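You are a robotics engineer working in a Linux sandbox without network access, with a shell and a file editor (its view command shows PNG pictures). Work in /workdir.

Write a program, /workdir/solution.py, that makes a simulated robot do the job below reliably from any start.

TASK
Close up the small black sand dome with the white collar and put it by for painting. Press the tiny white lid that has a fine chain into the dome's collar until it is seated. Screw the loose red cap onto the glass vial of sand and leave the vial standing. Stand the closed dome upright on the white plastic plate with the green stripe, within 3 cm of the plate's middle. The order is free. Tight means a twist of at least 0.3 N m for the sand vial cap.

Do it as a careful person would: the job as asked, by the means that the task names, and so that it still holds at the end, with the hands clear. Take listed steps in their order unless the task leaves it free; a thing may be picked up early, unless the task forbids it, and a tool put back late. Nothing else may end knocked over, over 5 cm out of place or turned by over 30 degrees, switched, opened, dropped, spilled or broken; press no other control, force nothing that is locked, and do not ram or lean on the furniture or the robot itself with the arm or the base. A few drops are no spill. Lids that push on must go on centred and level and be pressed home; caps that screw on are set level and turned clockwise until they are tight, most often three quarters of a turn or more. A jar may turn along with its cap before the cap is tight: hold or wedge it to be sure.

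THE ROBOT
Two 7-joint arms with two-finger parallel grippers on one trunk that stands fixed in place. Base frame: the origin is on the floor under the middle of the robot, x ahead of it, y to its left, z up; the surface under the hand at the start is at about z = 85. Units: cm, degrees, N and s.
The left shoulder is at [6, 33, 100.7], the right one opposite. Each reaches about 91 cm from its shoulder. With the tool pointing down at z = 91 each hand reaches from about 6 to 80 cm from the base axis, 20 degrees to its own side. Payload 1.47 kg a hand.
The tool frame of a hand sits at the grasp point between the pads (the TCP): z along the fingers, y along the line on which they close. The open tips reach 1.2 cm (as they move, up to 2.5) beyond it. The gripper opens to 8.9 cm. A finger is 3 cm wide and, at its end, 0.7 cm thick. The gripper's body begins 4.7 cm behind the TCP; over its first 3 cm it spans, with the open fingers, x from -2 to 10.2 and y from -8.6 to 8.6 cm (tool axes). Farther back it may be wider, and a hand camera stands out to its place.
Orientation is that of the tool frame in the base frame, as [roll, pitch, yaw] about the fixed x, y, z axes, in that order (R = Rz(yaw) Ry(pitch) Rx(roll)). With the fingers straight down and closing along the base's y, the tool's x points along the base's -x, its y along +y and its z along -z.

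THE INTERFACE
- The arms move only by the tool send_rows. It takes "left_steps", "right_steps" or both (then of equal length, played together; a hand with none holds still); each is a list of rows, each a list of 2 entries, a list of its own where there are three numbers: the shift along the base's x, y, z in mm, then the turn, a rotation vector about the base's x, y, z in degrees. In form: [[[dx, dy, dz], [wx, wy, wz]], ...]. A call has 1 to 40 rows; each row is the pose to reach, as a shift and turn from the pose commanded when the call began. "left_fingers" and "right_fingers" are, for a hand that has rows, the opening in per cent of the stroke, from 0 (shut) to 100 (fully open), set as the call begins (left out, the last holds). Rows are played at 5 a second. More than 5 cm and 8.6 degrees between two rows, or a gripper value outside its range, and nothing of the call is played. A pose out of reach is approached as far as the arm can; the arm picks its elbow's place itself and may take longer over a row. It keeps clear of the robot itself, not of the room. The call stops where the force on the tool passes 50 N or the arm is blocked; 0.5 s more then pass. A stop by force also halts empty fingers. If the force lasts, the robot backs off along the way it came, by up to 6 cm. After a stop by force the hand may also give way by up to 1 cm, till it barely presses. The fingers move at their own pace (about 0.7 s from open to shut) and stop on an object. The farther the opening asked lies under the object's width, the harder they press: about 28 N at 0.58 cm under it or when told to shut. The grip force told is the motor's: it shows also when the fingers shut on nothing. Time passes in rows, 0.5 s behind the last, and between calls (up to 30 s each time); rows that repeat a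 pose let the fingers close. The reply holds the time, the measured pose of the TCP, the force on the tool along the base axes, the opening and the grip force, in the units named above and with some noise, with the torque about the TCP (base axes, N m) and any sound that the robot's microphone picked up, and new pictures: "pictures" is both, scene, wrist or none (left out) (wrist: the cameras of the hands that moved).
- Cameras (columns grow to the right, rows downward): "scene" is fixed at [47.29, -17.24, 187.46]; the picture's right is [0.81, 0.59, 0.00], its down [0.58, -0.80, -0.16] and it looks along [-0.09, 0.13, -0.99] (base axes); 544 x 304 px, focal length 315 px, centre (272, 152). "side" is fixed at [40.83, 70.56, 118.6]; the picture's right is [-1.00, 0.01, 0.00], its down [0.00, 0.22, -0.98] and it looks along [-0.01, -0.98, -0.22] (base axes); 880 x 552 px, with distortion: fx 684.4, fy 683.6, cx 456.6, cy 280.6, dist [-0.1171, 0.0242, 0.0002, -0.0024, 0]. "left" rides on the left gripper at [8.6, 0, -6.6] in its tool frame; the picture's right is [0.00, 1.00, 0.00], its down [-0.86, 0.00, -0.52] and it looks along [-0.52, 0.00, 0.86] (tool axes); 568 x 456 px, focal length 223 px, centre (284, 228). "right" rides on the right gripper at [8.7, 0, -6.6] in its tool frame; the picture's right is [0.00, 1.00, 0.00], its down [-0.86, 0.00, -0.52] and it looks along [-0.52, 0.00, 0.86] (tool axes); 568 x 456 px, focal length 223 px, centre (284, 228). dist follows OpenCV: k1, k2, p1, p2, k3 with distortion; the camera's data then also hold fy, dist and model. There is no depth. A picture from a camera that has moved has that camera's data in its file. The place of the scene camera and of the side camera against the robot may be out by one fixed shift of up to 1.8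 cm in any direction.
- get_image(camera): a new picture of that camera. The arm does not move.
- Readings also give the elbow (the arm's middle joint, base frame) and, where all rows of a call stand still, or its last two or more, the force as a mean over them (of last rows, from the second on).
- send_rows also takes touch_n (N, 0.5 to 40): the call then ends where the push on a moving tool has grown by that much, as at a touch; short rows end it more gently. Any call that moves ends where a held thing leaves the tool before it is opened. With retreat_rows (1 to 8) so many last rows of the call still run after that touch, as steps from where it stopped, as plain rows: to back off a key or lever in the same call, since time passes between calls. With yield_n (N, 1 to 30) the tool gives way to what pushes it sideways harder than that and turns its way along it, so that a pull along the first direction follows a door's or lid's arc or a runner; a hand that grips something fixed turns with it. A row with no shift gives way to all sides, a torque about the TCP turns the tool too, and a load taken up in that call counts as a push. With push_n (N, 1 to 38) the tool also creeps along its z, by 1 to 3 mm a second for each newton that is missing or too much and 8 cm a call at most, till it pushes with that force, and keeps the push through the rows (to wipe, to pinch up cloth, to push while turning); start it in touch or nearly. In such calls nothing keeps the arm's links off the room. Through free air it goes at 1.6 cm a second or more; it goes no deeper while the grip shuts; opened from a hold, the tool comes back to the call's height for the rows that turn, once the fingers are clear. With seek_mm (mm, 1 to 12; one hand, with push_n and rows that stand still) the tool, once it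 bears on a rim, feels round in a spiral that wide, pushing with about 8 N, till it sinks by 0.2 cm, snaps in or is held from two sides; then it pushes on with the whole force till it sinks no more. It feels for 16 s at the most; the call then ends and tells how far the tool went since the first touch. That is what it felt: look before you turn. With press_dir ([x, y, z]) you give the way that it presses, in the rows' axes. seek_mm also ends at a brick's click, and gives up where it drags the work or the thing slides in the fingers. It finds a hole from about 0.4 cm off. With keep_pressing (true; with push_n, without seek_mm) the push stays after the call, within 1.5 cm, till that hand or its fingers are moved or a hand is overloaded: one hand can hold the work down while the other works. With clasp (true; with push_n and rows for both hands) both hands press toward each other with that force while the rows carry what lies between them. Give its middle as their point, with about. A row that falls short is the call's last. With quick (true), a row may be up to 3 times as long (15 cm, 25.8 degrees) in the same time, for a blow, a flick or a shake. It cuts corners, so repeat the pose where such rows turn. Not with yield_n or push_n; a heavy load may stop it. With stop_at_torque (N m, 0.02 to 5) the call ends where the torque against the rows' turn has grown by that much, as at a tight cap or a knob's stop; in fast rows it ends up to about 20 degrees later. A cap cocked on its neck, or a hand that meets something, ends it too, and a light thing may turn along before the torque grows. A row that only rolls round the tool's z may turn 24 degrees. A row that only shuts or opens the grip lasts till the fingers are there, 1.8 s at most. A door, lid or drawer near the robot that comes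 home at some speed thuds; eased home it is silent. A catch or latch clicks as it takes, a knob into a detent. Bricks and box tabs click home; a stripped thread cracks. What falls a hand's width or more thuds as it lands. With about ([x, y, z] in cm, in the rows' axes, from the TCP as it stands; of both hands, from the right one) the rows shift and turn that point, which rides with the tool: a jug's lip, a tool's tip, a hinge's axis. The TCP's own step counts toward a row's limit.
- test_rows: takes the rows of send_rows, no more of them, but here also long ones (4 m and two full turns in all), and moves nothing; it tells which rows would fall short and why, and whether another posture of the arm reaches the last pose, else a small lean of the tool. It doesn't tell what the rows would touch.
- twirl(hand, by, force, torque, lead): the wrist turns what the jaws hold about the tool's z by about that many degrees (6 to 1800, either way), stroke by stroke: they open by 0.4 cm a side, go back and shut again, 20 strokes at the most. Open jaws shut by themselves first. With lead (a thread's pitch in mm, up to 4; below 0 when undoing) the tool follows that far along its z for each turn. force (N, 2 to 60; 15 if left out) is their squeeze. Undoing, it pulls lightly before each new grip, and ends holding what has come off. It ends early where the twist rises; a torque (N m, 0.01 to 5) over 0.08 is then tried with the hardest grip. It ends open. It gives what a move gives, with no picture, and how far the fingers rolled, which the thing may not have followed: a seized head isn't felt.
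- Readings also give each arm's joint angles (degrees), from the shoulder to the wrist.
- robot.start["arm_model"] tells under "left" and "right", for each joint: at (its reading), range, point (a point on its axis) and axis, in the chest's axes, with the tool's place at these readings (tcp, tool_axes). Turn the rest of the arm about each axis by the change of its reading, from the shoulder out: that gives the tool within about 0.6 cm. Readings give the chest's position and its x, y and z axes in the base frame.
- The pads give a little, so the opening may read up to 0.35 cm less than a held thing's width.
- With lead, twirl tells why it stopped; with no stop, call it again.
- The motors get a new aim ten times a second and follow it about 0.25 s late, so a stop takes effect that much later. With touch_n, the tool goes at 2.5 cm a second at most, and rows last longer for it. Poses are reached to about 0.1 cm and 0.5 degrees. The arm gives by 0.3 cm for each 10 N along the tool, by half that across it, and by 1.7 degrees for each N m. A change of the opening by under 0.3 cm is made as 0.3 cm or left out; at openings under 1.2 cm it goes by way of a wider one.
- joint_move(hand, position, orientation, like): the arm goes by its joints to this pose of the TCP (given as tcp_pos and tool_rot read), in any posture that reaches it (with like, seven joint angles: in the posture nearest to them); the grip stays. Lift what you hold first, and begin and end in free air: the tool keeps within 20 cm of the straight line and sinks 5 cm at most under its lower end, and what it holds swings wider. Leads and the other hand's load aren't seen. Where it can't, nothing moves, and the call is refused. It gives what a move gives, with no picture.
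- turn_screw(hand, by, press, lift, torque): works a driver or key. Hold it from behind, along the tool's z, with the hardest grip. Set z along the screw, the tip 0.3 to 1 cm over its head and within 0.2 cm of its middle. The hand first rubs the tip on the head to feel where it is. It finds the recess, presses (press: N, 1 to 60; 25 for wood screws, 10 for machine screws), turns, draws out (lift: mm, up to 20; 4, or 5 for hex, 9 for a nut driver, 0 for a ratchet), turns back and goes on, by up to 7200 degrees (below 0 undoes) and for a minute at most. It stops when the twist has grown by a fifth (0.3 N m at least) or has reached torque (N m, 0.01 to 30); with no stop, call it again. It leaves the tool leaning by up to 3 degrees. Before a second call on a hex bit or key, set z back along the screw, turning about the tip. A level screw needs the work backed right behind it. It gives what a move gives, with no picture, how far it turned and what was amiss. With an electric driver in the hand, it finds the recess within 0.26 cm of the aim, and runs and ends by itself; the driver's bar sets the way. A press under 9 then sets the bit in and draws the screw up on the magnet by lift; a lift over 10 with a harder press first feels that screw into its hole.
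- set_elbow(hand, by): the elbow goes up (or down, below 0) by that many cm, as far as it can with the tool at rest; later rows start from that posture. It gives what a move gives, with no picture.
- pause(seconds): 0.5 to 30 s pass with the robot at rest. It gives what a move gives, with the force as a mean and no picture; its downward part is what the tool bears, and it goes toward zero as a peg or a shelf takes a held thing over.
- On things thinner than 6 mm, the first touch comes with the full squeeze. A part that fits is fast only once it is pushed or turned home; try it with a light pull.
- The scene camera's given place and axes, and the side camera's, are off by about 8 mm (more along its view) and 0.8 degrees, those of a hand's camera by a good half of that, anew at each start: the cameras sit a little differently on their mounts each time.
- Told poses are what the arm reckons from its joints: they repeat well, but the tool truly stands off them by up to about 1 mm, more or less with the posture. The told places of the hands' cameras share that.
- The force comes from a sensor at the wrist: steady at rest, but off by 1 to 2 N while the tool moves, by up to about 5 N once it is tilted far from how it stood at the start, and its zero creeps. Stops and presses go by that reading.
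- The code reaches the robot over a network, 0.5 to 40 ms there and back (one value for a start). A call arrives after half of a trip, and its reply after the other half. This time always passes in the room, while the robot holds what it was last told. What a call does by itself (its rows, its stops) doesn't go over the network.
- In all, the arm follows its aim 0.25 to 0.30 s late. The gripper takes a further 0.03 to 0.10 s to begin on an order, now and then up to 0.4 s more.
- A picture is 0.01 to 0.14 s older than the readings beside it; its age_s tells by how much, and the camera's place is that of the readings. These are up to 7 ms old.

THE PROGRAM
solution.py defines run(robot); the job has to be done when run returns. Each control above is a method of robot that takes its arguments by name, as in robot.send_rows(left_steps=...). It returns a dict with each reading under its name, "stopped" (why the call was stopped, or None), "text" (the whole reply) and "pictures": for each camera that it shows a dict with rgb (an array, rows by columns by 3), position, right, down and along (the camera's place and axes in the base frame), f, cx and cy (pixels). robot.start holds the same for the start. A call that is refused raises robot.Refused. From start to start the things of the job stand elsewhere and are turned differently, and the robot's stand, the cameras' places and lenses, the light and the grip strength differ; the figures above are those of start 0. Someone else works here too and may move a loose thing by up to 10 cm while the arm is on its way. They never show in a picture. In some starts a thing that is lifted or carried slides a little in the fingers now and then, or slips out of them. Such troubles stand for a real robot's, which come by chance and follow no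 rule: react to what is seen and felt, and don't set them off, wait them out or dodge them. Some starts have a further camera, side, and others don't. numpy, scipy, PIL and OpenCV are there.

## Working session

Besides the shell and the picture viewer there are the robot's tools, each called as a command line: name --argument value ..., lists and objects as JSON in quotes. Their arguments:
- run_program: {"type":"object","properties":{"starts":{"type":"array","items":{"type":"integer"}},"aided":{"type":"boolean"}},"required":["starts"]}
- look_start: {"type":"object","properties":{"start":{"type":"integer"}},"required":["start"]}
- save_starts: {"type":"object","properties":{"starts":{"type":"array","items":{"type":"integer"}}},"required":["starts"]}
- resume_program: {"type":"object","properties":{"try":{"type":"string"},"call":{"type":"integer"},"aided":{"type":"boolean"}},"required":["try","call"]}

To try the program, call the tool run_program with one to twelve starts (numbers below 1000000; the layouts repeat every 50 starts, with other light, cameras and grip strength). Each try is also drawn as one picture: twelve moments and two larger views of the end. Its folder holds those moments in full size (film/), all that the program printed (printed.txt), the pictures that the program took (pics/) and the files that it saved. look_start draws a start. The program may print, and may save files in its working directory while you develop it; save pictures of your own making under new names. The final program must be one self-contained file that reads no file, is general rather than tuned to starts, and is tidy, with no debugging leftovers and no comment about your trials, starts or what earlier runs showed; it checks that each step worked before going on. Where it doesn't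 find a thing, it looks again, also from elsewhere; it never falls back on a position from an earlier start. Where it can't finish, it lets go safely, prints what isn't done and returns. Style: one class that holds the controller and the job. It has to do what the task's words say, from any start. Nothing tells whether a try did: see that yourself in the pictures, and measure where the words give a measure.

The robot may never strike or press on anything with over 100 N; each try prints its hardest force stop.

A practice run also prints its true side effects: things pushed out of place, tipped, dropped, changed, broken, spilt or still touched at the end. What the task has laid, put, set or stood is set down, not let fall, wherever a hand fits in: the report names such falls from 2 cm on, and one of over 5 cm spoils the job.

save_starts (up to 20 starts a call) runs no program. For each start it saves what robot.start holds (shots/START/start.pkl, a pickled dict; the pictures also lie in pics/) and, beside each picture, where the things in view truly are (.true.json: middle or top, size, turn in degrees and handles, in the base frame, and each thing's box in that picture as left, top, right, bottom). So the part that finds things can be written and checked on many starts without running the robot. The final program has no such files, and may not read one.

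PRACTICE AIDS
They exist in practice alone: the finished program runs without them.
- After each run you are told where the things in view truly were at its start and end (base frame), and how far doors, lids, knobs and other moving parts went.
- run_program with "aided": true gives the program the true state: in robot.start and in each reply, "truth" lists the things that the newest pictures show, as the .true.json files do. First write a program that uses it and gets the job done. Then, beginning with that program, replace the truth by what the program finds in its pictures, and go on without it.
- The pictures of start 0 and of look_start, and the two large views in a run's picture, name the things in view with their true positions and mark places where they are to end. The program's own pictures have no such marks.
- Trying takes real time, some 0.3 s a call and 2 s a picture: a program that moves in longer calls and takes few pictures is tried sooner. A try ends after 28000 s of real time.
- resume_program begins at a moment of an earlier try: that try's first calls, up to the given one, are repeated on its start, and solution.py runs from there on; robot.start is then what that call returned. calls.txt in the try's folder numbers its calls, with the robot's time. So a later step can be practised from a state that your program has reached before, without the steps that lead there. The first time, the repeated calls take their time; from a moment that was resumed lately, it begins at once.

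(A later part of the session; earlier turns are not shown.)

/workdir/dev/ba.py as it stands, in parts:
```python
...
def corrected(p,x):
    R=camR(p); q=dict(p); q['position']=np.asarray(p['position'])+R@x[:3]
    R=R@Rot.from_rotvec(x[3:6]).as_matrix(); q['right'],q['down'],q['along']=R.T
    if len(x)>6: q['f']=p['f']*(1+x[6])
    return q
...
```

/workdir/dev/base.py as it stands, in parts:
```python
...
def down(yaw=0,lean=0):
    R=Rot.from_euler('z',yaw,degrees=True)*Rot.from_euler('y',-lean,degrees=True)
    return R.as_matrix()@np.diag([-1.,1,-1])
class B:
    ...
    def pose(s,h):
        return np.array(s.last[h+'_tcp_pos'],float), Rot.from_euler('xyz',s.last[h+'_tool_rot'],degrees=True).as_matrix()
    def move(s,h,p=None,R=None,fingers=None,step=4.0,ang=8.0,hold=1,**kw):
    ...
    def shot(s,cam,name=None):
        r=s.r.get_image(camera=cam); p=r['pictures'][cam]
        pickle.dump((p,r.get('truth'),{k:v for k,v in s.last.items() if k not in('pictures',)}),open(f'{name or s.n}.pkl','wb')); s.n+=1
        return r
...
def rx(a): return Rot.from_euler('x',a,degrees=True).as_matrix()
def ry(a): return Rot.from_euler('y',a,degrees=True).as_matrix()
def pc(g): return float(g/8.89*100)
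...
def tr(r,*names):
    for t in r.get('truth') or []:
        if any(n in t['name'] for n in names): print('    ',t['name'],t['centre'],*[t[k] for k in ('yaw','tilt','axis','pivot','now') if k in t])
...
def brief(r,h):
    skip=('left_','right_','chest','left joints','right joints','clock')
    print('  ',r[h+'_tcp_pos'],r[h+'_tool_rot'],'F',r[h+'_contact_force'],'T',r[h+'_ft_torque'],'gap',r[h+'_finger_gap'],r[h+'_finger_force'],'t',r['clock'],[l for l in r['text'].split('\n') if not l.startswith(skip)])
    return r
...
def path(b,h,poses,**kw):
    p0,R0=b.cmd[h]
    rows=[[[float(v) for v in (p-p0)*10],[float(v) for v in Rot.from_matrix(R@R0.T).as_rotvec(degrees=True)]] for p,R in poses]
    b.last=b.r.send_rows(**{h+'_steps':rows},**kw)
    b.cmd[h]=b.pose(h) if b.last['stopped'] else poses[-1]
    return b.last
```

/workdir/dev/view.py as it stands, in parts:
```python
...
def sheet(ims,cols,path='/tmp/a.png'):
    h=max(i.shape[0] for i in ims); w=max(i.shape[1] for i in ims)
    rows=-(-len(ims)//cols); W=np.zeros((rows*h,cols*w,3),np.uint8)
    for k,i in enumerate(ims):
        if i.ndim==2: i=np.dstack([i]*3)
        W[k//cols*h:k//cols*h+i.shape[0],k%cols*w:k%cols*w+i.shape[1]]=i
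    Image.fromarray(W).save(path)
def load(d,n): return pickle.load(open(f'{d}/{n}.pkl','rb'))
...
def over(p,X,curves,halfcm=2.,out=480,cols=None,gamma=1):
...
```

View /tmp/a.png

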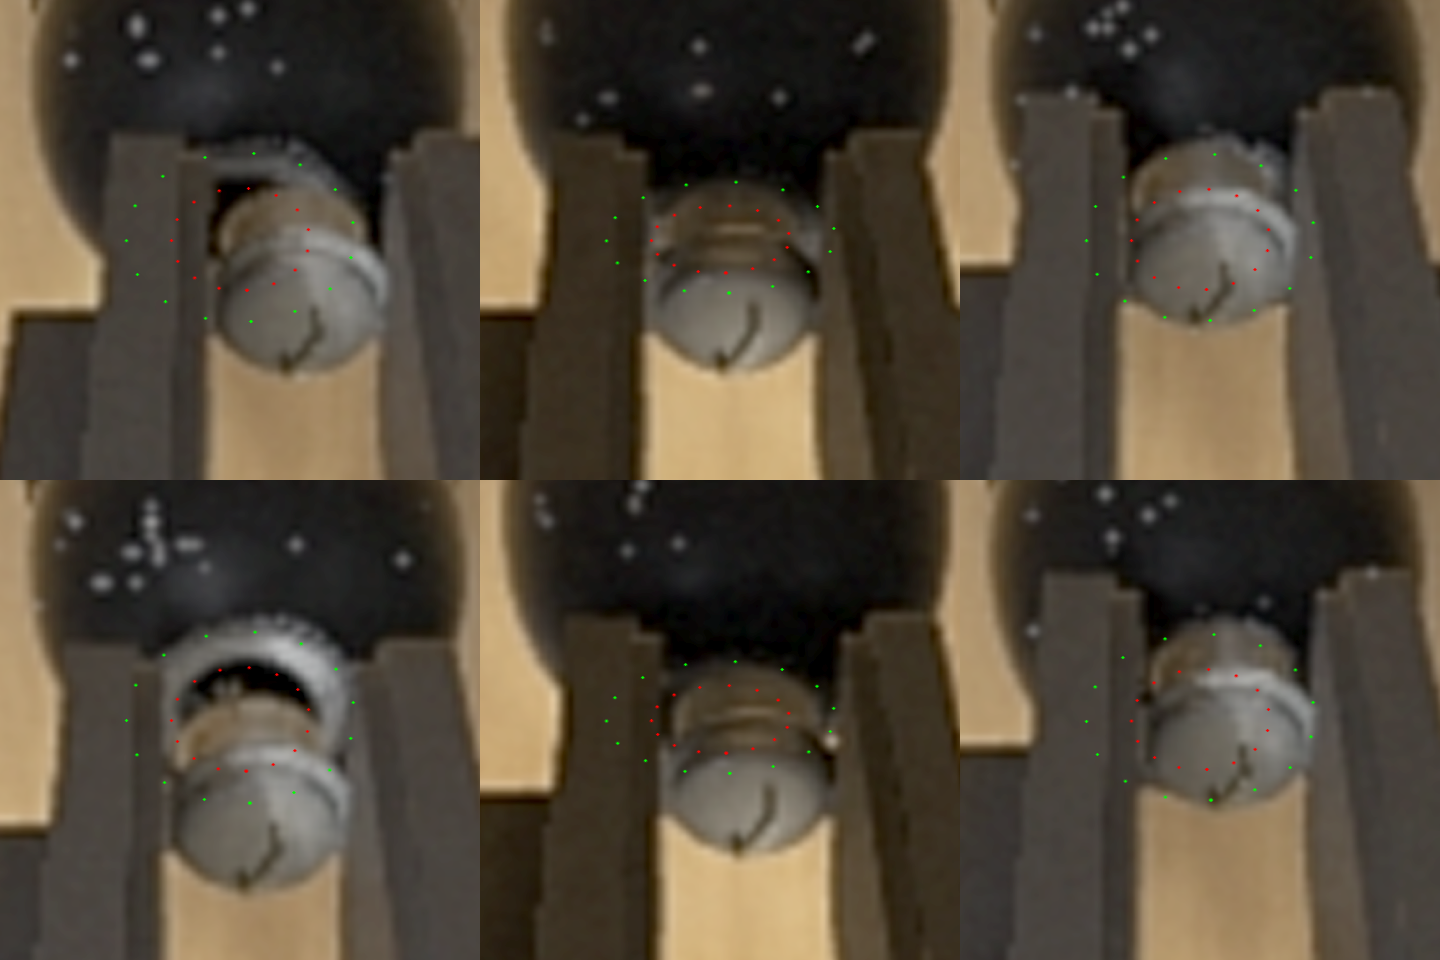

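```bash
cd /workdir; cat > dev/e11.py <<'E'
def run(robot):
    b=B(robot); R=down(90); Z=np.array([0,0,1.])
    C=np.array([39.4,-3.4,0])
    b.move('left',C+Z*94,R,fingers=pc(2.4),hold=4)
    b.move('left',C+Z*92.18,R,step=.5,hold=2)
    b.move('left',None,None,fingers=pc(.7),hold=5); brief(b.last,'left')
    b.move('left',C+Z*92.6,R,step=.5); r=b.shot('left'); tr(r,'dome lid','sand dome')
    e=R[:,0]; n=R[:,1]
    for sg,al,s0,lat in ((1,12,.2,0),(-1,12,.2,0),(1,12,.2,.1),(1,12,.35,.1),(1,22,.3,.05),(-1,22,.3,.05)):
        E=np.array([.56*sg,0,2.8])
        def at(p,al):
            Q=R@ry(-al*sg); return p-Q@E,Q
        H=np.array([39.8,-3.1,89.38])
        q=H+e*sg*(.56-s0)+n*lat
        b.move('left',*at(q+Z*.4,al),step=.5,ang=4,hold=2)
        out=[]
        for d in np.arange(-.12,.3,.04):
            b.move('left',*at(q-Z*d,al),hold=1); p,Q=b.pose('left'); F=b.last['left_contact_force']
            out.append((round(89.38-(p+Q@E)[2],2),F[2]))
            if F[2]>2: break
        print(sg,al,s0,lat,(p+Q@E-H).round(2),[(float(a),c) for a,c in out],F)
        r=b.shot('left'); tr(r,'dome lid','sand dome')
        b.move('left',*at(q+Z*.4,al),step=.5,ang=4)
E
cat dev/base.py dev/e11.py > solution.py
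```

```text
(no output)
```

resume_program --try "runs/012_start11" --call 56 --aided true

```text
start 11: the program ran to its end; ended at 152 s after 66 calls; force stops 0; side effects: sand dome/cap is still touched; picture: runs/016_start11/film.png
truly, at the start (base frame, cm): sand dome middle [39.6, -3.4, 87.2], turned 10.0 degrees; sand vial middle [47.6, -8.1, 88.3], turned -149.0 degrees; styrene plate middle [36.7, -29.1, 85.2], turned 84.0 degrees; brass wire offcut middle [56.0, -3.5, 85.2], turned -88.0 degrees; sand vial cap middle [51.0, -23.0, 85.5], turned -90.0 degrees; pin vice middle [56.7, -15.3, 85.4], turned 84.0 degrees; ruled memo pad middle [64.7, 13.5, 85.2], turned -128.0 degrees; steam dome middle [69.4, 10.6, 89.4], turned -124.0 degrees; red marking pen middle [63.7, 22.6, 85.3], turned 136.0 degrees; lid chain toggle middle [66.9, 15.4, 85.6], turned to -9.2 degrees (shut 0.0, open 110.0); needle file middle [56.7, 33.5, 85.1], turned -86.0 degrees; chained dome lid middle [68.6, 16.3, 86.0], turned 19.0 degrees; glue cap middle [72.2, 18.7, 92.0], turned -78.0 degrees; fine paint brush middle [59.9, -27.3, 85.3], turned 82.0 degrees; small parts bag middle [67.4, 21.4, 85.2]; glue bottle middle [72.2, 18.7, 89.1], turned -78.0 degrees
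truly, at the end (base frame, cm): sand dome middle [39.7, -3.1, 87.2], turned 8.0 degrees; sand vial middle [47.6, -8.1, 88.3], turned -149.0 degrees; styrene plate middle [36.7, -29.1, 85.2], turned 84.0 degrees; chained dome lid middle [39.8, -3.3, 90.4], turned 53.0 degrees; brass wire offcut middle [56.0, -3.5, 85.2], turned -88.0 degrees; pin vice middle [56.7, -15.3, 85.4], turned 84.0 degrees; sand vial cap middle [51.0, -23.0, 85.5], turned -90.0 degrees; ruled memo pad middle [64.7, 13.5, 85.2], turned -128.0 degrees; steam dome middle [69.4, 10.6, 89.4], turned -124.0 degrees; fine paint brush middle [59.9, -27.3, 85.3], turned 82.0 degrees; engine black jar lid middle [70.0, -18.0, 88.8], turned -90.0 degrees; engine black paint jar middle [70.0, -18.0, 87.0], turned -90.0 degrees; red marking pen middle [63.7, 22.6, 85.3], turned 136.0 degrees; soft dusting brush middle [64.5, -29.0, 85.5], turned 96.0 degrees; small parts bag middle [67.4, 21.4, 85.2]; glue cap middle [72.2, 18.7, 92.0], turned -78.0 degrees
truly, parts that move: lid chain toggle turns from 0 (shut) to 110 (open) degrees: -9.2 at the start, -9.2 to -9.2 on the way, -9.2 at the end
   [39.42, -3.4, 92.17] [179.6, 0.3, -89.8] F [0.2, 0.1, 0.4] T [-0.02, 0.04, -0.01] gap 1.44 17.3 t 93.4 []
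     sand dome [39.8, -3.1, 87.2] 8.0 0
     chained dome lid [39.5, -3.4, 90.2] 54.0 1
1 12 0.2 0 [ 0.05 -0.43  0.1 ] [(-0.13, 0.4), (-0.13, 0.1), (-0.1, 1.9), (-0.1, 2.4)] [0.5, -0.1, 2.4]
     sand dome [39.8, -3.1, 87.2] 8.0 0
     chained dome lid [39.9, -3.1, 90.0] 54.0 12
-1 12 0.2 0 [ 0.05  0.33 -0.1 ] [(-0.07, 0.6), (-0.1, 0.7), (-0.09, 0.5), (0.01, 0.8), (-0.0, 0.6), (0.1, 0.7), (0.1, 0.8), (0.1, 0.9), (0.1, 2.9)] [-0.3, 0.2, 2.9]
     sand dome [39.8, -3.1, 87.2] 8.0 0
     chained dome lid [39.9, -3.3, 89.8] 54.0 12
1 12 0.2 0.1 [-0.07 -0.4  -0.12] [(-0.11, 0.3), (-0.13, 0.4), (0.01, 0.5), (-0.01, 0.5), (-0.0, 0.5), (0.09, 0.5), (0.09, 0.6), (0.12, 2.1)] [0.5, 0.1, 2.1]
     sand dome [39.7, -3.1, 87.2] 8.0 0
     chained dome lid [39.8, -3.1, 89.8] 54.0 12
1 12 0.35 0.1 [-0.06 -0.23  0.11] [(-0.16, 0.4), (-0.12, 1.8), (-0.11, 1.9), (-0.11, 3.0)] [0.1, 0.4, 3.0]
     sand dome [39.7, -3.1, 87.2] 8.0 0
     chained dome lid [39.8, -2.9, 90.0] 54.0 12
1 22 0.3 0.05 [-0.05 -0.31 -0.02] [(-0.12, 0.3), (-0.13, 0.7), (-0.02, 0.4), (-0.03, 0.5), (0.02, 1.3), (0.02, 1.4), (0.02, 3.2)] [0.1, 0.9, 3.2]
     sand dome [39.7, -3.1, 87.2] 8.0 0
     chained dome lid [39.8, -3.1, 90.0] 52.0 22
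-1 22 0.3 0.05 [-0.07  0.21 -0.2 ] [(-0.1, 0.6), (-0.11, 0.6), (-0.0, 0.2), (-0.01, 0.2), (-0.01, 0.6), (0.09, 0.7), (0.08, 0.5), (0.2, 0.4), (0.2, 0.6), (0.2, 0.6), (0.2, 2.7)] [-0.4, -0.2, 2.7]
     sand dome [39.7, -3.1, 87.2] 8.0 0
     chained dome lid [39.8, -3.3, 89.8] 52.0 22
```

```bash
cd /workdir; cat > /tmp/v.py <<'E'
import sys; sys.path.insert(0,'dev')
from view import *; from ba import corrected
x=np.load('dev/x11.npy'); ims=[]
for n in range(1,7):
    p,t,L=load('runs/016_start11',n); p=corrected(p,x)
    H=np.array([39.8,-3.1,89.38])
    ims.append(over(p,H,[],halfcm=1.6,gamma=.55))
    print(L['left_tcp_pos'],L['left_tool_rot'],L['left_contact_force'],L['left_ft_torque'])
sheet(ims,3)
p,t,L=load('runs/016_start11',1)
for a in t:
    if 'dome' in a['name'] or 'chain' in a['name']: print(a)
E
python3 /tmp/v.py
```

```text
[39.86, -3.57, 92.34] [179.9, 12.2, -89.6] [0.5, -0.1, 2.4] [-0.02, 0.01, -0.02]
[39.86, -2.75, 92.14] [179.7, -11.7, -89.8] [-0.3, 0.2, 2.9] [-0.01, -0.04, -0.01]
[39.74, -3.53, 92.12] [179.7, 12.0, -89.7] [0.5, 0.1, 2.1] [-0.05, 0.03, -0.02]
[39.75, -3.37, 92.35] [179.7, 12.1, -89.7] [0.1, 0.4, 3.0] [-0.02, 0.03, -0.01]
[39.76, -3.95, 92.16] [179.8, 22.2, -89.6] [0.1, 0.9, 3.2] [-0.07, 0.04, 0.0]
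[39.74, -2.37, 91.99] [179.7, -21.8, -89.9] [-0.4, -0.2, 2.7] [0.02, -0.05, 0.0]
{'name': 'sand dome', 'centre': [39.8, -3.1, 87.2], 'size': [4.5, 4.5, 4.4], 'yaw': 8.0, 'tilt': 0, 'foot_top_z': [85.0, 89.4]}
{'name': 'chained dome lid', 'centre': [39.9, -3.1, 90.0], 'size': [1.4, 1.4, 1.7], 'yaw': 54.0, 'tilt': 12, 'foot_top_z': [89.0, 91.1]}
{'name': 'steam dome', 'centre': [69.4, 10.6, 89.4], 'size': [7.0, 6.5, 8.1], 'yaw': -124.0, 'tilt': 0, 'foot_top_z': [85.4, 93.5]}
```

View /tmp/a.png

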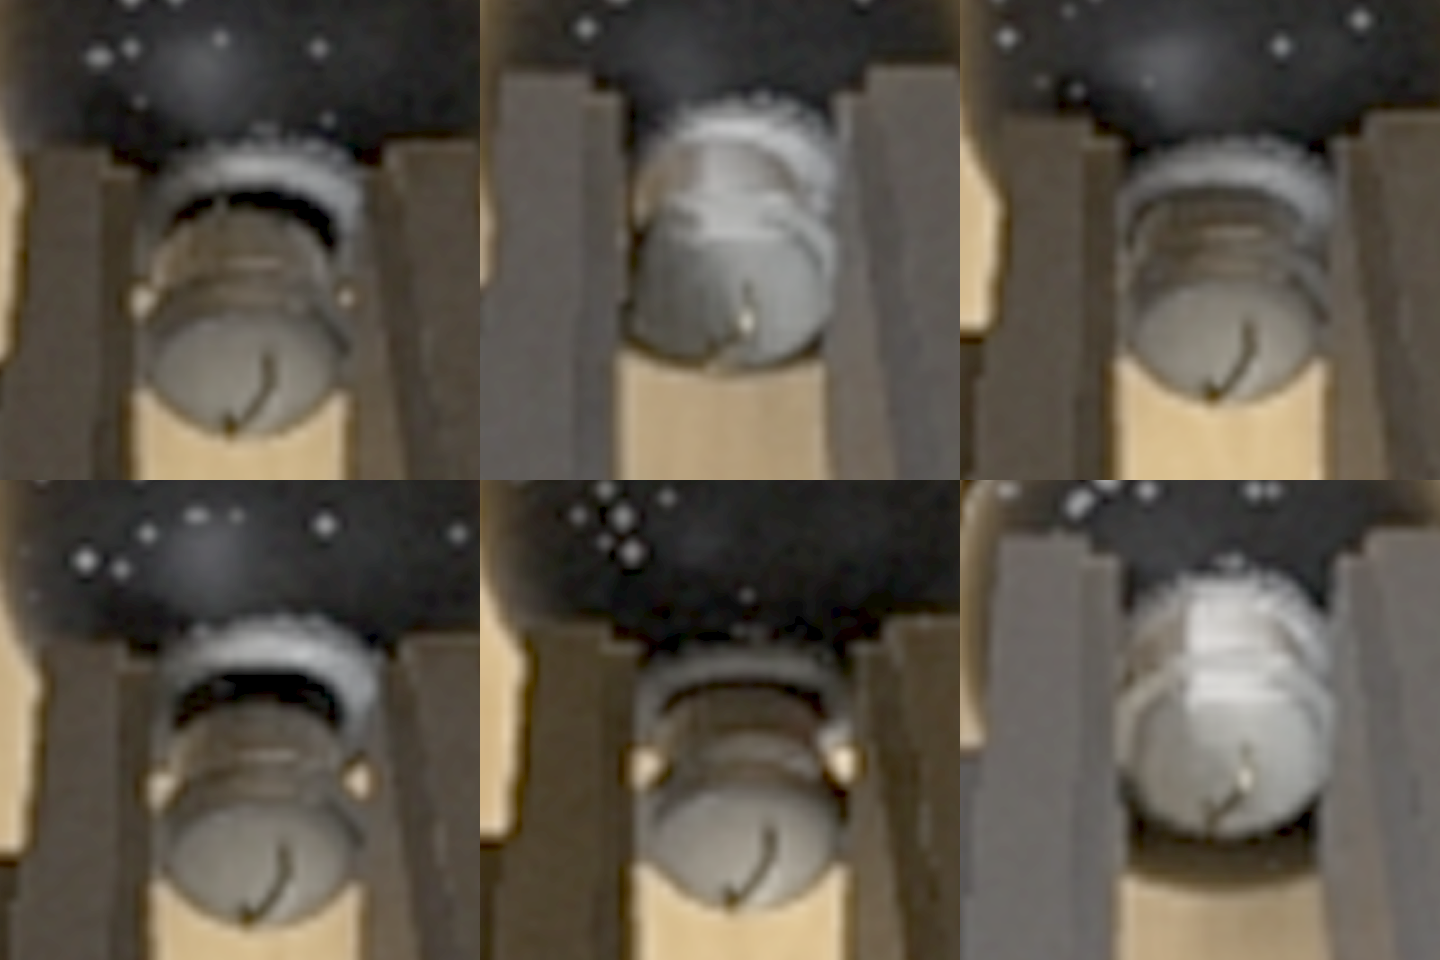

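```bash
cd /workdir; cat > dev/e12.py <<'E'
def run(robot):
    b=B(robot); R=down(90); Z=np.array([0,0,1.])
    C=np.array([39.4,-3.4,0])
    b.move('left',C+Z*94,R,fingers=pc(2.4),hold=4)
    b.move('left',C+Z*92.18,R,step=.5,hold=2)
    b.move('left',None,None,fingers=pc(.7),hold=5); brief(b.last,'left')
    b.move('left',C+Z*92.6,R,step=.5); r=b.shot('left'); tr(r,'dome lid','sand dome')
    e=R[:,0]; n=R[:,1]
    for sg,al,s0,lat in ((1,12,.35,.1),(1,12,.2,.1),(1,12,.2,0),(1,6,.2,.05),(-1,12,.35,.05),(1,12,.35,.1),(1,0,.2,0)):
        E=np.array([.56*sg,0,2.8])
        def at(p,al):
            Q=R@ry(-al*sg); return p-Q@E,Q
        H=np.array([39.8,-3.1,89.38])
        q=H+e*sg*(.56-s0)+n*lat
        b.move('left',*at(q+Z*.4,al),step=.5,ang=4,hold=2)
        out=[]
        for d in np.arange(-.2,.5,.1):
            b.move('left',*at(q-Z*d,al),hold=3); p,Q=b.pose('left'); F=b.last['left_contact_force']
            out.append((round(89.38-(p+Q@E)[2],2),F[2]))
            if F[2]>4.5: break
        print(sg,al,s0,lat,(p+Q@E-H).round(2),[(float(a),c) for a,c in out],F,b.last['left_ft_torque'])
        r=b.shot('left'); tr(r,'dome lid','sand dome'); b.shot('side')
        b.move('left',*at(q+Z*.4,al),step=.5,ang=4)
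E
cat dev/base.py dev/e12.py > solution.py
```

```text
(no output)
```

resume_program --try "runs/012_start11" --call 56 --aided true

```text
start 11: the program ran to its end; ended at 154 s after 64 calls; force stops 0; side effects: sand dome/cap is still touched; picture: runs/017_start11/film.png
truly, at the start (base frame, cm): sand dome middle [39.6, -3.4, 87.2], turned 10.0 degrees; sand vial middle [47.6, -8.1, 88.3], turned -149.0 degrees; styrene plate middle [36.7, -29.1, 85.2], turned 84.0 degrees; brass wire offcut middle [56.0, -3.5, 85.2], turned -88.0 degrees; sand vial cap middle [51.0, -23.0, 85.5], turned -90.0 degrees; pin vice middle [56.7, -15.3, 85.4], turned 84.0 degrees; ruled memo pad middle [64.7, 13.5, 85.2], turned -128.0 degrees; steam dome middle [69.4, 10.6, 89.4], turned -124.0 degrees; red marking pen middle [63.7, 22.6, 85.3], turned 136.0 degrees; lid chain toggle middle [66.9, 15.4, 85.6], turned to -9.2 degrees (shut 0.0, open 110.0); needle file middle [56.7, 33.5, 85.1], turned -86.0 degrees; chained dome lid middle [68.6, 16.3, 86.0], turned 19.0 degrees; glue cap middle [72.2, 18.7, 92.0], turned -78.0 degrees; fine paint brush middle [59.9, -27.3, 85.3], turned 82.0 degrees; small parts bag middle [67.4, 21.4, 85.2]; glue bottle middle [72.2, 18.7, 89.1], turned -78.0 degrees
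truly, at the end (base frame, cm): sand dome middle [39.7, -3.0, 87.2], turned 7.0 degrees; sand vial middle [47.6, -8.1, 88.3], turned -149.0 degrees; styrene plate middle [36.7, -29.1, 85.2], turned 84.0 degrees; chained dome lid middle [39.8, -2.9, 90.1], turned 56.0 degrees; brass wire offcut middle [56.0, -3.5, 85.2], turned -88.0 degrees; pin vice middle [56.7, -15.3, 85.4], turned 84.0 degrees; sand vial cap middle [51.0, -23.0, 85.5], turned -90.0 degrees; ruled memo pad middle [64.7, 13.5, 85.2], turned -128.0 degrees; steam dome middle [69.4, 10.6, 89.4], turned -124.0 degrees; fine paint brush middle [59.9, -27.3, 85.3], turned 82.0 degrees; engine black jar lid middle [70.0, -18.0, 88.8], turned -90.0 degrees; engine black paint jar middle [70.0, -18.0, 87.0], turned -90.0 degrees; red marking pen middle [63.7, 22.6, 85.3], turned 136.0 degrees; soft dusting brush middle [64.5, -29.0, 85.5], turned 96.0 degrees; small parts bag middle [67.4, 21.4, 85.2]; sanding block middle [61.0, -45.0, 86.5], turned -82.0 degrees
truly, parts that move: lid chain toggle turns from 0 (shut) to 110 (open) degrees: -9.2 at the start, -9.2 to -9.2 on the way, -9.2 at the end
   [39.42, -3.4, 92.17] [179.6, 0.3, -89.8] F [0.2, 0.1, 0.4] T [-0.02, 0.04, -0.01] gap 1.44 17.3 t 93.4 []
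     sand dome [39.8, -3.1, 87.2] 8.0 0
     chained dome lid [39.5, -3.4, 90.2] 54.0 1
1 12 0.35 0.1 [-0.05 -0.25  0.1 ] [(-0.18, 0.3), (-0.1, 0.6), (-0.1, 3.0), (-0.1, 4.7)] [-0.5, 0.9, 4.7] [0.03, 0.04, -0.01]
     sand dome [39.8, -3.2, 87.2] 8.0 0
     chained dome lid [39.8, -2.9, 90.0] 54.0 12
1 12 0.2 0.1 [-0.12 -0.39 -0.1 ] [(-0.18, 0.3), (-0.07, 0.4), (-0.0, 0.2), (0.08, 1.0), (0.09, 2.8), (0.1, 4.8)] [-0.1, 0.6, 4.8] [0.04, 0.08, -0.01]
     sand dome [39.7, -3.2, 87.2] 8.0 0
     chained dome lid [39.7, -3.1, 89.8] 54.0 12
1 12 0.2 0 [-0.01 -0.42 -0.25] [(-0.21, 0.5), (-0.12, 0.5), (-0.04, 0.4), (0.1, 0.4), (0.19, 0.8), (0.25, 1.9), (0.25, 3.1)] [-0.1, 0.1, 3.1] [0.01, 0.02, -0.01]
     sand dome [39.8, -3.1, 87.2] 8.0 0
     chained dome lid [39.8, -3.1, 89.7] 54.0 12
1 6 0.2 0.05 [-0.01 -0.39 -0.09] [(-0.22, 0.6), (-0.13, 0.5), (-0.04, 0.3), (0.07, 0.5), (0.09, 2.7), (0.09, 4.7)] [-0.3, 0.5, 4.7] [0.02, 0.04, 0.0]
     sand dome [39.8, -3.0, 87.2] 8.0 0
     chained dome lid [39.8, -3.0, 89.8] 54.0 7
-1 12 0.35 0.05 [0.02 0.14 0.21] [(-0.22, 1.0), (-0.22, 3.0), (-0.22, 4.5), (-0.21, 5.9)] [-0.8, 0.8, 5.9] [-0.03, 0.07, -0.02]
     sand dome [39.7, -3.0, 87.2] 8.0 1
     chained dome lid [39.8, -3.5, 89.9] 56.0 14
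1 12 0.35 0.1 [-0.09 -0.29  0.3 ] [(-0.31, 3.2), (-0.31, 4.4), (-0.3, 5.5)] [-0.7, 0.3, 5.5] [0.03, -0.01, -0.01]
     sand dome [39.7, -3.0, 87.2] 8.0 0
     chained dome lid [39.7, -2.9, 90.0] 55.0 15
1 0 0.2 0 [ 0.06 -0.39  0.5 ] [(-0.5, 6.7)] [-0.9, 0.9, 6.7] [0.04, 0.04, -0.01]
     sand dome [39.7, -3.0, 87.2] 7.0 0
     chained dome lid [39.9, -2.9, 90.1] 56.0 8
```

```bash
cd /workdir; cat > /tmp/v.py <<'E'
import sys; sys.path.insert(0,'dev')
from view import *; from ba import corrected
x=np.load('dev/x11.npy'); ims=[]
for n in range(1,15,2):
    p,t,L=load('runs/017_start11',n); p=corrected(p,x)
    H=np.array([39.8,-3.1,89.58])
    ims.append(over(p,H,[],halfcm=1.5,gamma=.55,out=400))
for n in (2,10,12,14):
    p,t,L=load('runs/017_start11',n)
    ims.append(over(p,H,[],halfcm=3.5,gamma=.55,out=400))
sheet(ims,4)
E
python3 /tmp/v.py
```

```text
(no output)
```

View /tmp/a.png

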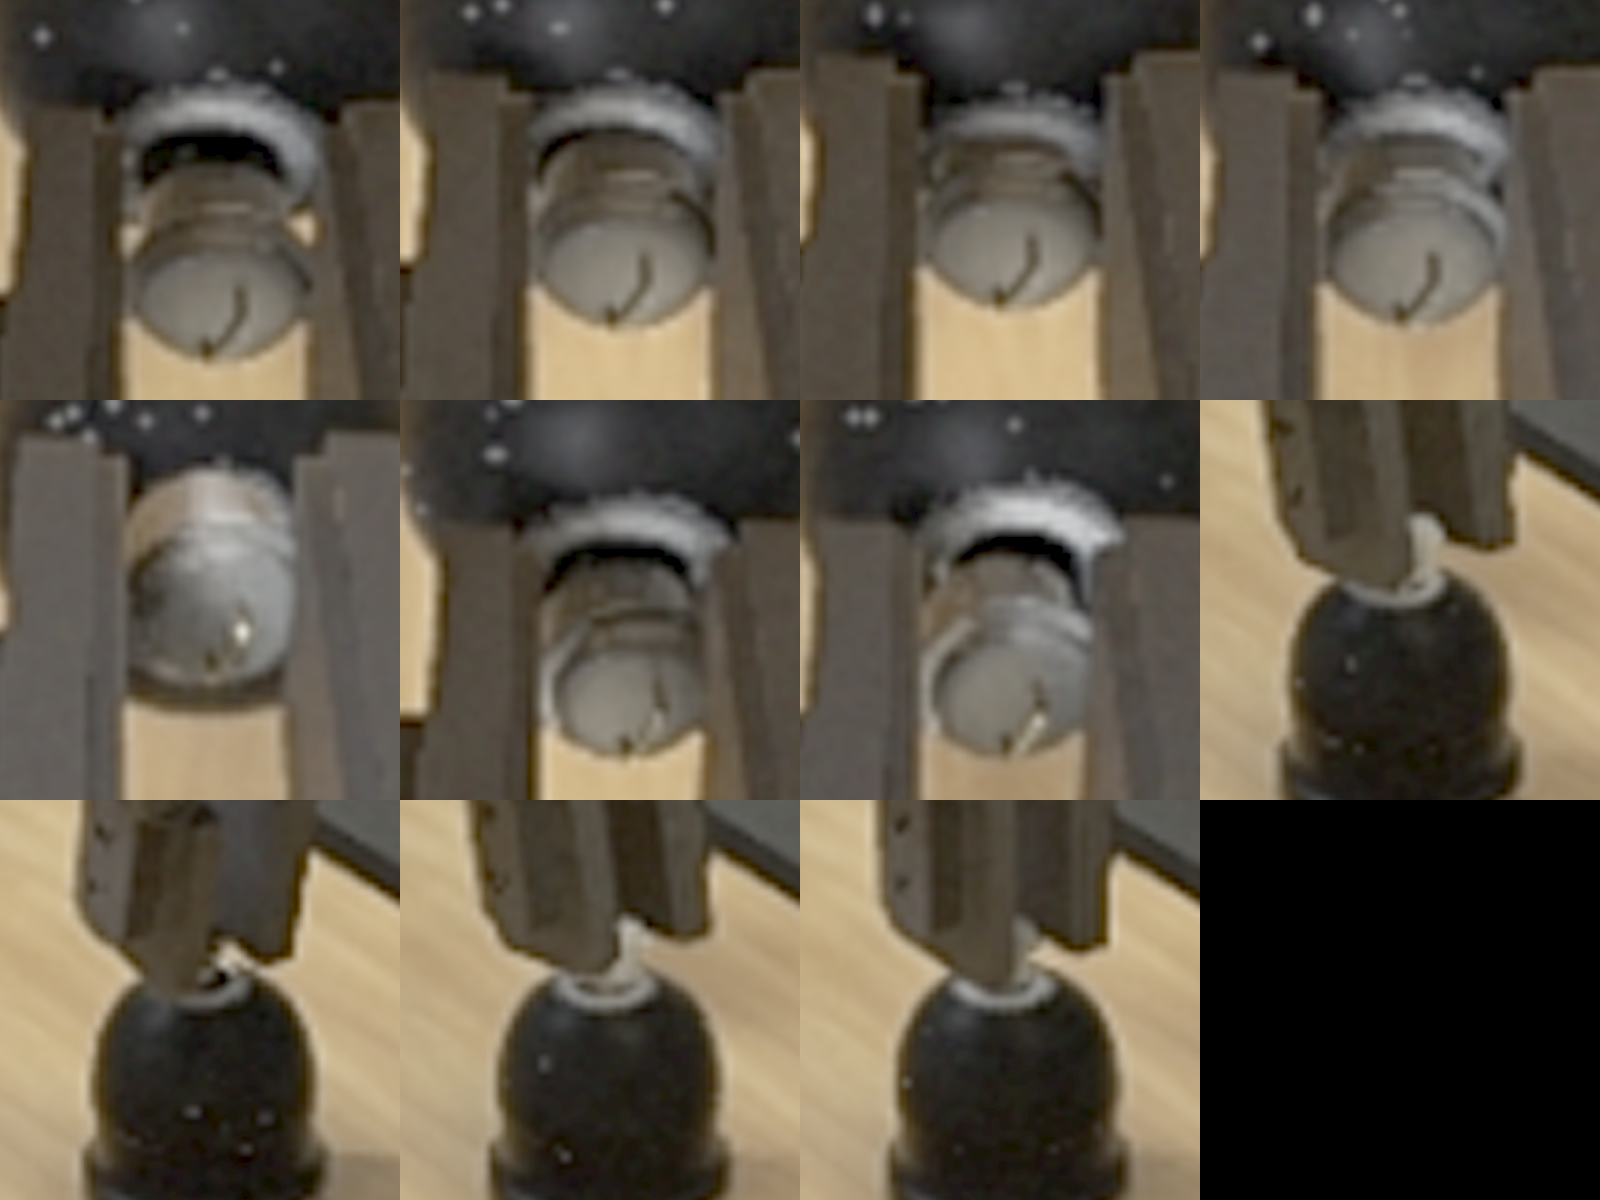

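```bash
cd /workdir; cat > dev/e13.py <<'E'
def run(robot):
    b=B(robot); R=down(90); Z=np.array([0,0,1.])
    P=np.array([39.4,-3.4,96])
    b.move('left',P,R,hold=4)
    for ax in range(3):
        o=[]
        for k in range(14):
            b.move('left',P+np.eye(3)[ax]*.025*k,R,hold=2); o.append(round(b.pose('left')[0][ax]-P[ax],2))
        print(ax,[float(a) for a in o])
    o=[]
    b.move('left',P,R,hold=4)
    for k in range(12):
        b.move('left',P,rx(.25*k)@R,hold=2); o.append(b.last['left_tool_rot'][1])
    print(o)
    o=[]
    for k in range(12):
        b.move('left',P+[.025*k,0,1],R,hold=0);b.move('left',P+[.025*k,0,0],R,step=.2,hold=2); o.append((b.pose('left')[0]-P).round(2).tolist())
    print(o)
    o=[]
    for k in range(8):
        b.last=robot.send_rows(left_steps=[[[0,0,0],[0,0,0]]]*3); o.append((b.pose('left')[0]-P).round(2).tolist())
    print(o)
E
cat dev/base.py dev/e13.py > solution.py
```

```text
(no output)
```

resume_program --try "runs/012_start11" --call 56 --aided true

```text
start 11: the program ran to its end; ended at 193 s after 88 calls; force stops 0; side effects: none; picture: runs/018_start11/film.png
truly, at the start (base frame, cm): sand dome middle [39.6, -3.4, 87.2], turned 10.0 degrees; sand vial middle [47.6, -8.1, 88.3], turned -149.0 degrees; styrene plate middle [36.7, -29.1, 85.2], turned 84.0 degrees; brass wire offcut middle [56.0, -3.5, 85.2], turned -88.0 degrees; sand vial cap middle [51.0, -23.0, 85.5], turned -90.0 degrees; pin vice middle [56.7, -15.3, 85.4], turned 84.0 degrees; ruled memo pad middle [64.7, 13.5, 85.2], turned -128.0 degrees; steam dome middle [69.4, 10.6, 89.4], turned -124.0 degrees; red marking pen middle [63.7, 22.6, 85.3], turned 136.0 degrees; lid chain toggle middle [66.9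, 15.4, 85.6], turned to -9.2 degrees (shut 0.0, open 110.0); needle file middle [56.7, 33.5, 85.1], turned -86.0 degrees; chained dome lid middle [68.6, 16.3, 86.0], turned 19.0 degrees; glue cap middle [72.2, 18.7, 92.0], turned -78.0 degrees; fine paint brush middle [59.9, -27.3, 85.3], turned 82.0 degrees; small parts bag middle [67.4, 21.4, 85.2]; glue bottle middle [72.2, 18.7, 89.1], turned -78.0 degrees
truly, at the end (base frame, cm): sand dome middle [39.8, -3.1, 87.2], turned 8.0 degrees; sand vial middle [47.6, -8.1, 88.3], turned -149.0 degrees; styrene plate middle [36.7, -29.1, 85.2], turned 84.0 degrees; chained dome lid middle [39.4, -3.4, 89.8], turned 54.0 degrees; brass wire offcut middle [56.0, -3.5, 85.2], turned -88.0 degrees; pin vice middle [56.7, -15.3, 85.4], turned 84.0 degrees; sand vial cap middle [51.0, -23.0, 85.5], turned -90.0 degrees; ruled memo pad middle [64.7, 13.5, 85.2], turned -128.0 degrees; steam dome middle [69.4, 10.6, 89.4], turned -124.0 degrees; fine paint brush middle [59.9, -27.3, 85.3], turned 82.0 degrees; engine black jar lid middle [70.0, -18.0, 88.8], turned -90.0 degrees; engine black paint jar middle [70.0, -18.0, 87.0], turned -90.0 degrees; red marking pen middle [63.7, 22.6, 85.3], turned 136.0 degrees; soft dusting brush middle [64.5, -29.0, 85.5], turned 96.0 degrees; small parts bag middle [67.4, 21.4, 85.2]; sanding block middle [61.0, -45.0, 86.5], turned -82.0 degrees
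truly, parts that move: lid chain toggle turns from 0 (shut) to 110 (open) degrees: -9.2 at the start, -9.2 to -9.2 on the way, -9.2 at the end
0 [0.01, 0.01, 0.01, 0.11, 0.1, 0.1, 0.13, 0.13, 0.13, 0.24, 0.24, 0.27, 0.25, 0.25]
1 [-0.06, -0.05, -0.05, 0.05, 0.04, 0.04, 0.04, 0.04, 0.16, 0.16, 0.17, 0.17, 0.31, 0.31]
2 [-0.01, -0.01, 0.09, 0.08, 0.08, 0.08, 0.19, 0.18, 0.18, 0.18, 0.28, 0.27, 0.27, 0.37]
[0.2, 0.2, 0.8, 0.8, 1.3, 1.3, 1.8, 1.9, 2.4, 2.4, 2.4, 2.9]
[[-0.05, -0.03, 0.03], [-0.03, -0.07, -0.03], [0.01, -0.08, 0.0], [0.04, -0.05, 0.03], [0.06, -0.06, 0.02], [0.05, -0.06, 0.02], [0.09, -0.06, 0.01], [0.13, -0.04, 0.01], [0.13, -0.03, 0.01], [0.14, -0.03, 0.03], [0.19, -0.07, 0.04], [0.18, -0.03, -0.04]]
[[0.19, -0.03, -0.03], [0.19, -0.03, -0.03], [0.19, -0.03, -0.03], [0.18, -0.03, -0.03], [0.19, -0.03, -0.03], [0.19, -0.03, -0.03], [0.19, -0.03, -0.03], [0.19, -0.03, -0.03]]
```

```bash
cd /workdir; cat > dev/e14.py <<'E'
def run(robot):
    b=B(robot); R=down(90); Z=np.array([0,0,1.])
    C=np.array([39.4,-3.4,0])
    b.move('left',C+Z*94,R,fingers=pc(2.4),hold=4)
    b.move('left',C+Z*92.18,R,step=.5,hold=2)
    b.move('left',None,None,fingers=pc(.7),hold=5); brief(b.last,'left')
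    b.move('left',C+Z*92.6,R,step=.5); r=b.shot('left'); tr(r,'dome lid','sand dome')
    H=np.array([39.77,-3.14,92.17])
    pts=sorted([(a,c) for a in np.arange(-.15,.16,.05) for c in np.arange(-.15,.16,.05)],key=lambda q:-np.hypot(*q))[12:]
    for a,c in pts:
        q=H+[a,c,0]
        b.move('left',q+Z*.45,R,step=.3,hold=0)
        b.move('left',q-Z*.15,R,step=.15,hold=1); p,Q=b.pose('left'); E=p+Q@[0,0,2.8]; F=b.last['left_contact_force']
        print(round(a,2),round(c,2),(E-H)[:2].round(2),round(92.17-p[2],2),F[2],end=' | ')
        if 92.17-p[2]>.09 and F[2]<1.5:
            print('IN'); tr(b.shot('left'),'dome lid','sand dome'); break
        b.move('left',q+Z*.45,R,step=.3,hold=0)
    b.move('left',q-Z*.3,R,step=.15,hold=1); brief(b.last,'left')
    b.move('left',None,None,fingers=pc(2.2),hold=4); brief(b.last,'left'); r=b.shot('left'); tr(r,'dome lid','sand dome')
    b.move('left',q+Z*3,R,step=1); tr(b.shot('left'),'dome lid','sand dome')
    b.move('left',q+Z*1.5,R,fingers=0,hold=3); 
    b.move('left',q-Z*.6,R,step=.08,touch_n=2); brief(b.last,'left'); tr(b.shot('left'),'dome lid','sand dome')
    p,R=b.pose('left')
    for k in range(1,9):
        b.last=brief(robot.send_rows(left_steps=[[[0,0,-2],[0,0,0]]]*3),'left')
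    b.cmd['left']=(p-Z*1.6,R)
    b.move('left',p+[0,0,3],R,step=1); tr(b.shot('left'),'dome lid','sand dome')
E
cat dev/base.py dev/e14.py > solution.py
```

```text
(no output)
```

resume_program --try "runs/012_start11" --call 56 --aided true

```text
start 11: the program ran to its end; ended at 125 s after 32 calls; force stops 0; side effects: none; picture: runs/019_start11/film.png
truly, at the start (base frame, cm): sand dome middle [39.6, -3.4, 87.2], turned 10.0 degrees; sand vial middle [47.6, -8.1, 88.3], turned -149.0 degrees; styrene plate middle [36.7, -29.1, 85.2], turned 84.0 degrees; brass wire offcut middle [56.0, -3.5, 85.2], turned -88.0 degrees; sand vial cap middle [51.0, -23.0, 85.5], turned -90.0 degrees; pin vice middle [56.7, -15.3, 85.4], turned 84.0 degrees; ruled memo pad middle [64.7, 13.5, 85.2], turned -128.0 degrees; steam dome middle [69.4, 10.6, 89.4], turned -124.0 degrees; red marking pen middle [63.7, 22.6, 85.3], turned 136.0 degrees; lid chain toggle middle [66.9, 15.4, 85.6], turned to -9.2 degrees (shut 0.0, open 110.0); needle file middle [56.7, 33.5, 85.1], turned -86.0 degrees; chained dome lid middle [68.6, 16.3, 86.0], turned 19.0 degrees; glue cap middle [72.2, 18.7, 92.0], turned -78.0 degrees; fine paint brush middle [59.9, -27.3, 85.3], turned 82.0 degrees; small parts bag middle [67.4, 21.4, 85.2]; glue bottle middle [72.2, 18.7, 89.1], turned -78.0 degrees
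truly, at the end (base frame, cm): sand dome middle [39.7, -3.1, 87.2], turned 8.0 degrees; sand vial middle [47.6, -8.1, 88.3], turned -149.0 degrees; styrene plate middle [36.7, -29.1, 85.2], turned 84.0 degrees; chained dome lid middle [39.8, -3.0, 89.2], turned 56.0 degrees; brass wire offcut middle [56.0, -3.5, 85.2], turned -88.0 degrees; pin vice middle [56.7, -15.3, 85.4], turned 84.0 degrees; sand vial cap middle [51.0, -23.0, 85.5], turned -90.0 degrees; ruled memo pad middle [64.7, 13.5, 85.2], turned -128.0 degrees; steam dome middle [69.4, 10.6, 89.4], turned -124.0 degrees; fine paint brush middle [59.9, -27.3, 85.3], turned 82.0 degrees; engine black jar lid middle [70.0, -18.0, 88.8], turned -90.0 degrees; engine black paint jar middle [70.0, -18.0, 87.0], turned -90.0 degrees; red marking pen middle [63.7, 22.6, 85.3], turned 136.0 degrees; soft dusting brush middle [64.5, -29.0, 85.5], turned 96.0 degrees; small parts bag middle [67.4, 21.4, 85.2]; sanding block middle [61.0, -45.0, 86.5], turned -82.0 degrees
truly, parts that move: lid chain toggle turns from 0 (shut) to 110 (open) degrees: -9.2 at the start, -9.2 to -9.2 on the way, -9.2 at the end
   [39.42, -3.4, 92.17] [179.6, 0.3, -89.8] F [0.2, 0.1, 0.4] T [-0.02, 0.04, -0.01] gap 1.44 17.3 t 93.4 []
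     sand dome [39.8, -3.1, 87.2] 8.0 0
     chained dome lid [39.5, -3.4, 90.2] 54.0 1
0.05 0.15 [0.12 0.11] 0.02 2.6 | 0.15 0.05 [ 0.18 -0.01] 0.03 3.3 | -0.05 0.15 [-0.05  0.11] 0.14 0.6 | IN
     sand dome [39.7, -3.1, 87.2] 8.0 0
     chained dome lid [39.8, -3.1, 89.7] 54.0 1
   [39.76, -3.03, 91.81] [179.6, 0.3, -89.8] F [0.1, 0.2, 0.4] T [-0.04, 0.02, -0.01] gap 1.44 17.8 t 105.1 []
   [39.76, -3.03, 91.81] [179.6, 0.3, -89.8] F [0.1, 0.2, 0.4] T [-0.04, 0.01, -0.01] gap 2.23 0.0 t 106.8 []
     sand dome [39.7, -3.1, 87.2] 8.0 0
     chained dome lid [39.8, -3.1, 89.3] 56.0 0
     sand dome [39.7, -3.1, 87.2] 8.0 0
     chained dome lid [39.8, -3.1, 89.3] 56.0 0
move left [39.72 -2.99 91.57] -> [39.74, -3.07, 92.4] F [0.1, 0.4, 1.2] gap 0.0 stopped in row 19 (left hand): the force on the tool changed by as much as was asked; the commanded pose now lies on the row's line, as far along as the tool got {'heard': 'snap'}
   [39.74, -3.07, 92.4] [179.6, 0.3, -89.8] F [0.1, 0.4, 1.2] T [-0.03, 0.02, -0.01] gap 0.0 20.5 t 114.0 ['heard: snap', "stopped in row 19 (left hand): the force on the tool changed by as much as was asked; the commanded pose now lies on the row's line, as far along as the tool got"]
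     sand dome [39.8, -3.1, 87.2] 8.0 0
     chained dome lid [39.8, -3.1, 89.2] 56.0 0
   [39.75, -3.07, 92.39] [179.7, 0.2, -89.8] F [-0.2, 0.7, 3.6] T [-0.05, 0.03, -0.01] gap 0.0 21.6 t 115.1 []
   [39.79, -3.14, 92.38] [179.7, 0.1, -89.8] F [-0.9, 1.4, 6.8] T [-0.05, 0.08, -0.01] gap 0.0 21.8 t 116.2 []
   [39.8, -3.11, 92.37] [179.8, 0.0, -89.8] F [-1.4, 1.1, 9.3] T [0.01, 0.04, -0.01] gap 0.0 21.5 t 117.4 []
   [39.84, -3.18, 92.37] [179.9, -0.1, -89.8] F [-2.0, 1.8, 12.7] T [-0.01, 0.06, -0.02] gap 0.0 22.4 t 118.5 []
   [39.88, -3.16, 92.35] [179.9, -0.1, -89.8] F [-2.1, 2.0, 13.8] T [-0.01, 0.08, -0.02] gap 0.0 21.7 t 119.6 []
   [39.91, -3.26, 92.37] [-179.9, -0.2, -89.8] F [-1.7, 2.4, 16.7] T [0.03, 0.05, -0.01] gap 0.0 22.1 t 120.8 []
   [39.94, -3.28, 92.36] [-179.8, -0.3, -89.8] F [-1.9, 2.8, 19.3] T [0.02, 0.08, -0.02] gap 0.0 22.3 t 121.9 []
   [39.97, -3.36, 92.35] [-179.7, -0.4, -89.8] F [-2.7, 2.8, 22.3] T [0.09, 0.04, -0.02] gap 0.0 21.9 t 123.0 []
     sand dome [39.7, -3.1, 87.2] 8.0 0
     chained dome lid [39.8, -3.0, 89.2] 56.0 0
```

```bash
cd /workdir; cat > dev/e15.py <<'E'
def run(robot):
    b=B(robot); Z=np.array([0,0,1.]); h='right'
    b.move('left',[35,40,115])
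    R=down(0)
    C=np.array([51,-23,85.]); V=np.array([47.6,-8.1,85.])
    b.move(h,C+Z*12,R,fingers=pc(5)); r=b.shot(h); tr(r,'vial')
    for t in r['truth']:
        if 'vial' in t['name']: print(t)
    b.move(h,C+Z*2.75,R,step=2,hold=2); b.shot(h)
    b.move(h,None,None,fingers=pc(2.5),hold=4); brief(b.last,h)
    b.move(h,C+Z*12,R,step=2); tr(b.shot(h),'vial')
    b.move(h,V+Z*11.5,R,step=3,hold=2); tr(b.shot(h),'vial')
    b.move(h,V+Z*7,R,step=.2,touch_n=2); brief(b.last,h); tr(b.shot(h),'vial')
    for k in range(2):
        b.last=brief(robot.twirl(hand=h,by=360,force=15,torque=.4,lead=2),h); print(b.last['text'][-400:]); tr(b.shot(h),'vial')
    b.cmd[h]=b.pose(h)
    b.move(h,V+Z*14,None,fingers=pc(5),step=2); tr(b.shot(h),'vial')
E
cat dev/base.py dev/e15.py > solution.py
```

```text
(no output)
```

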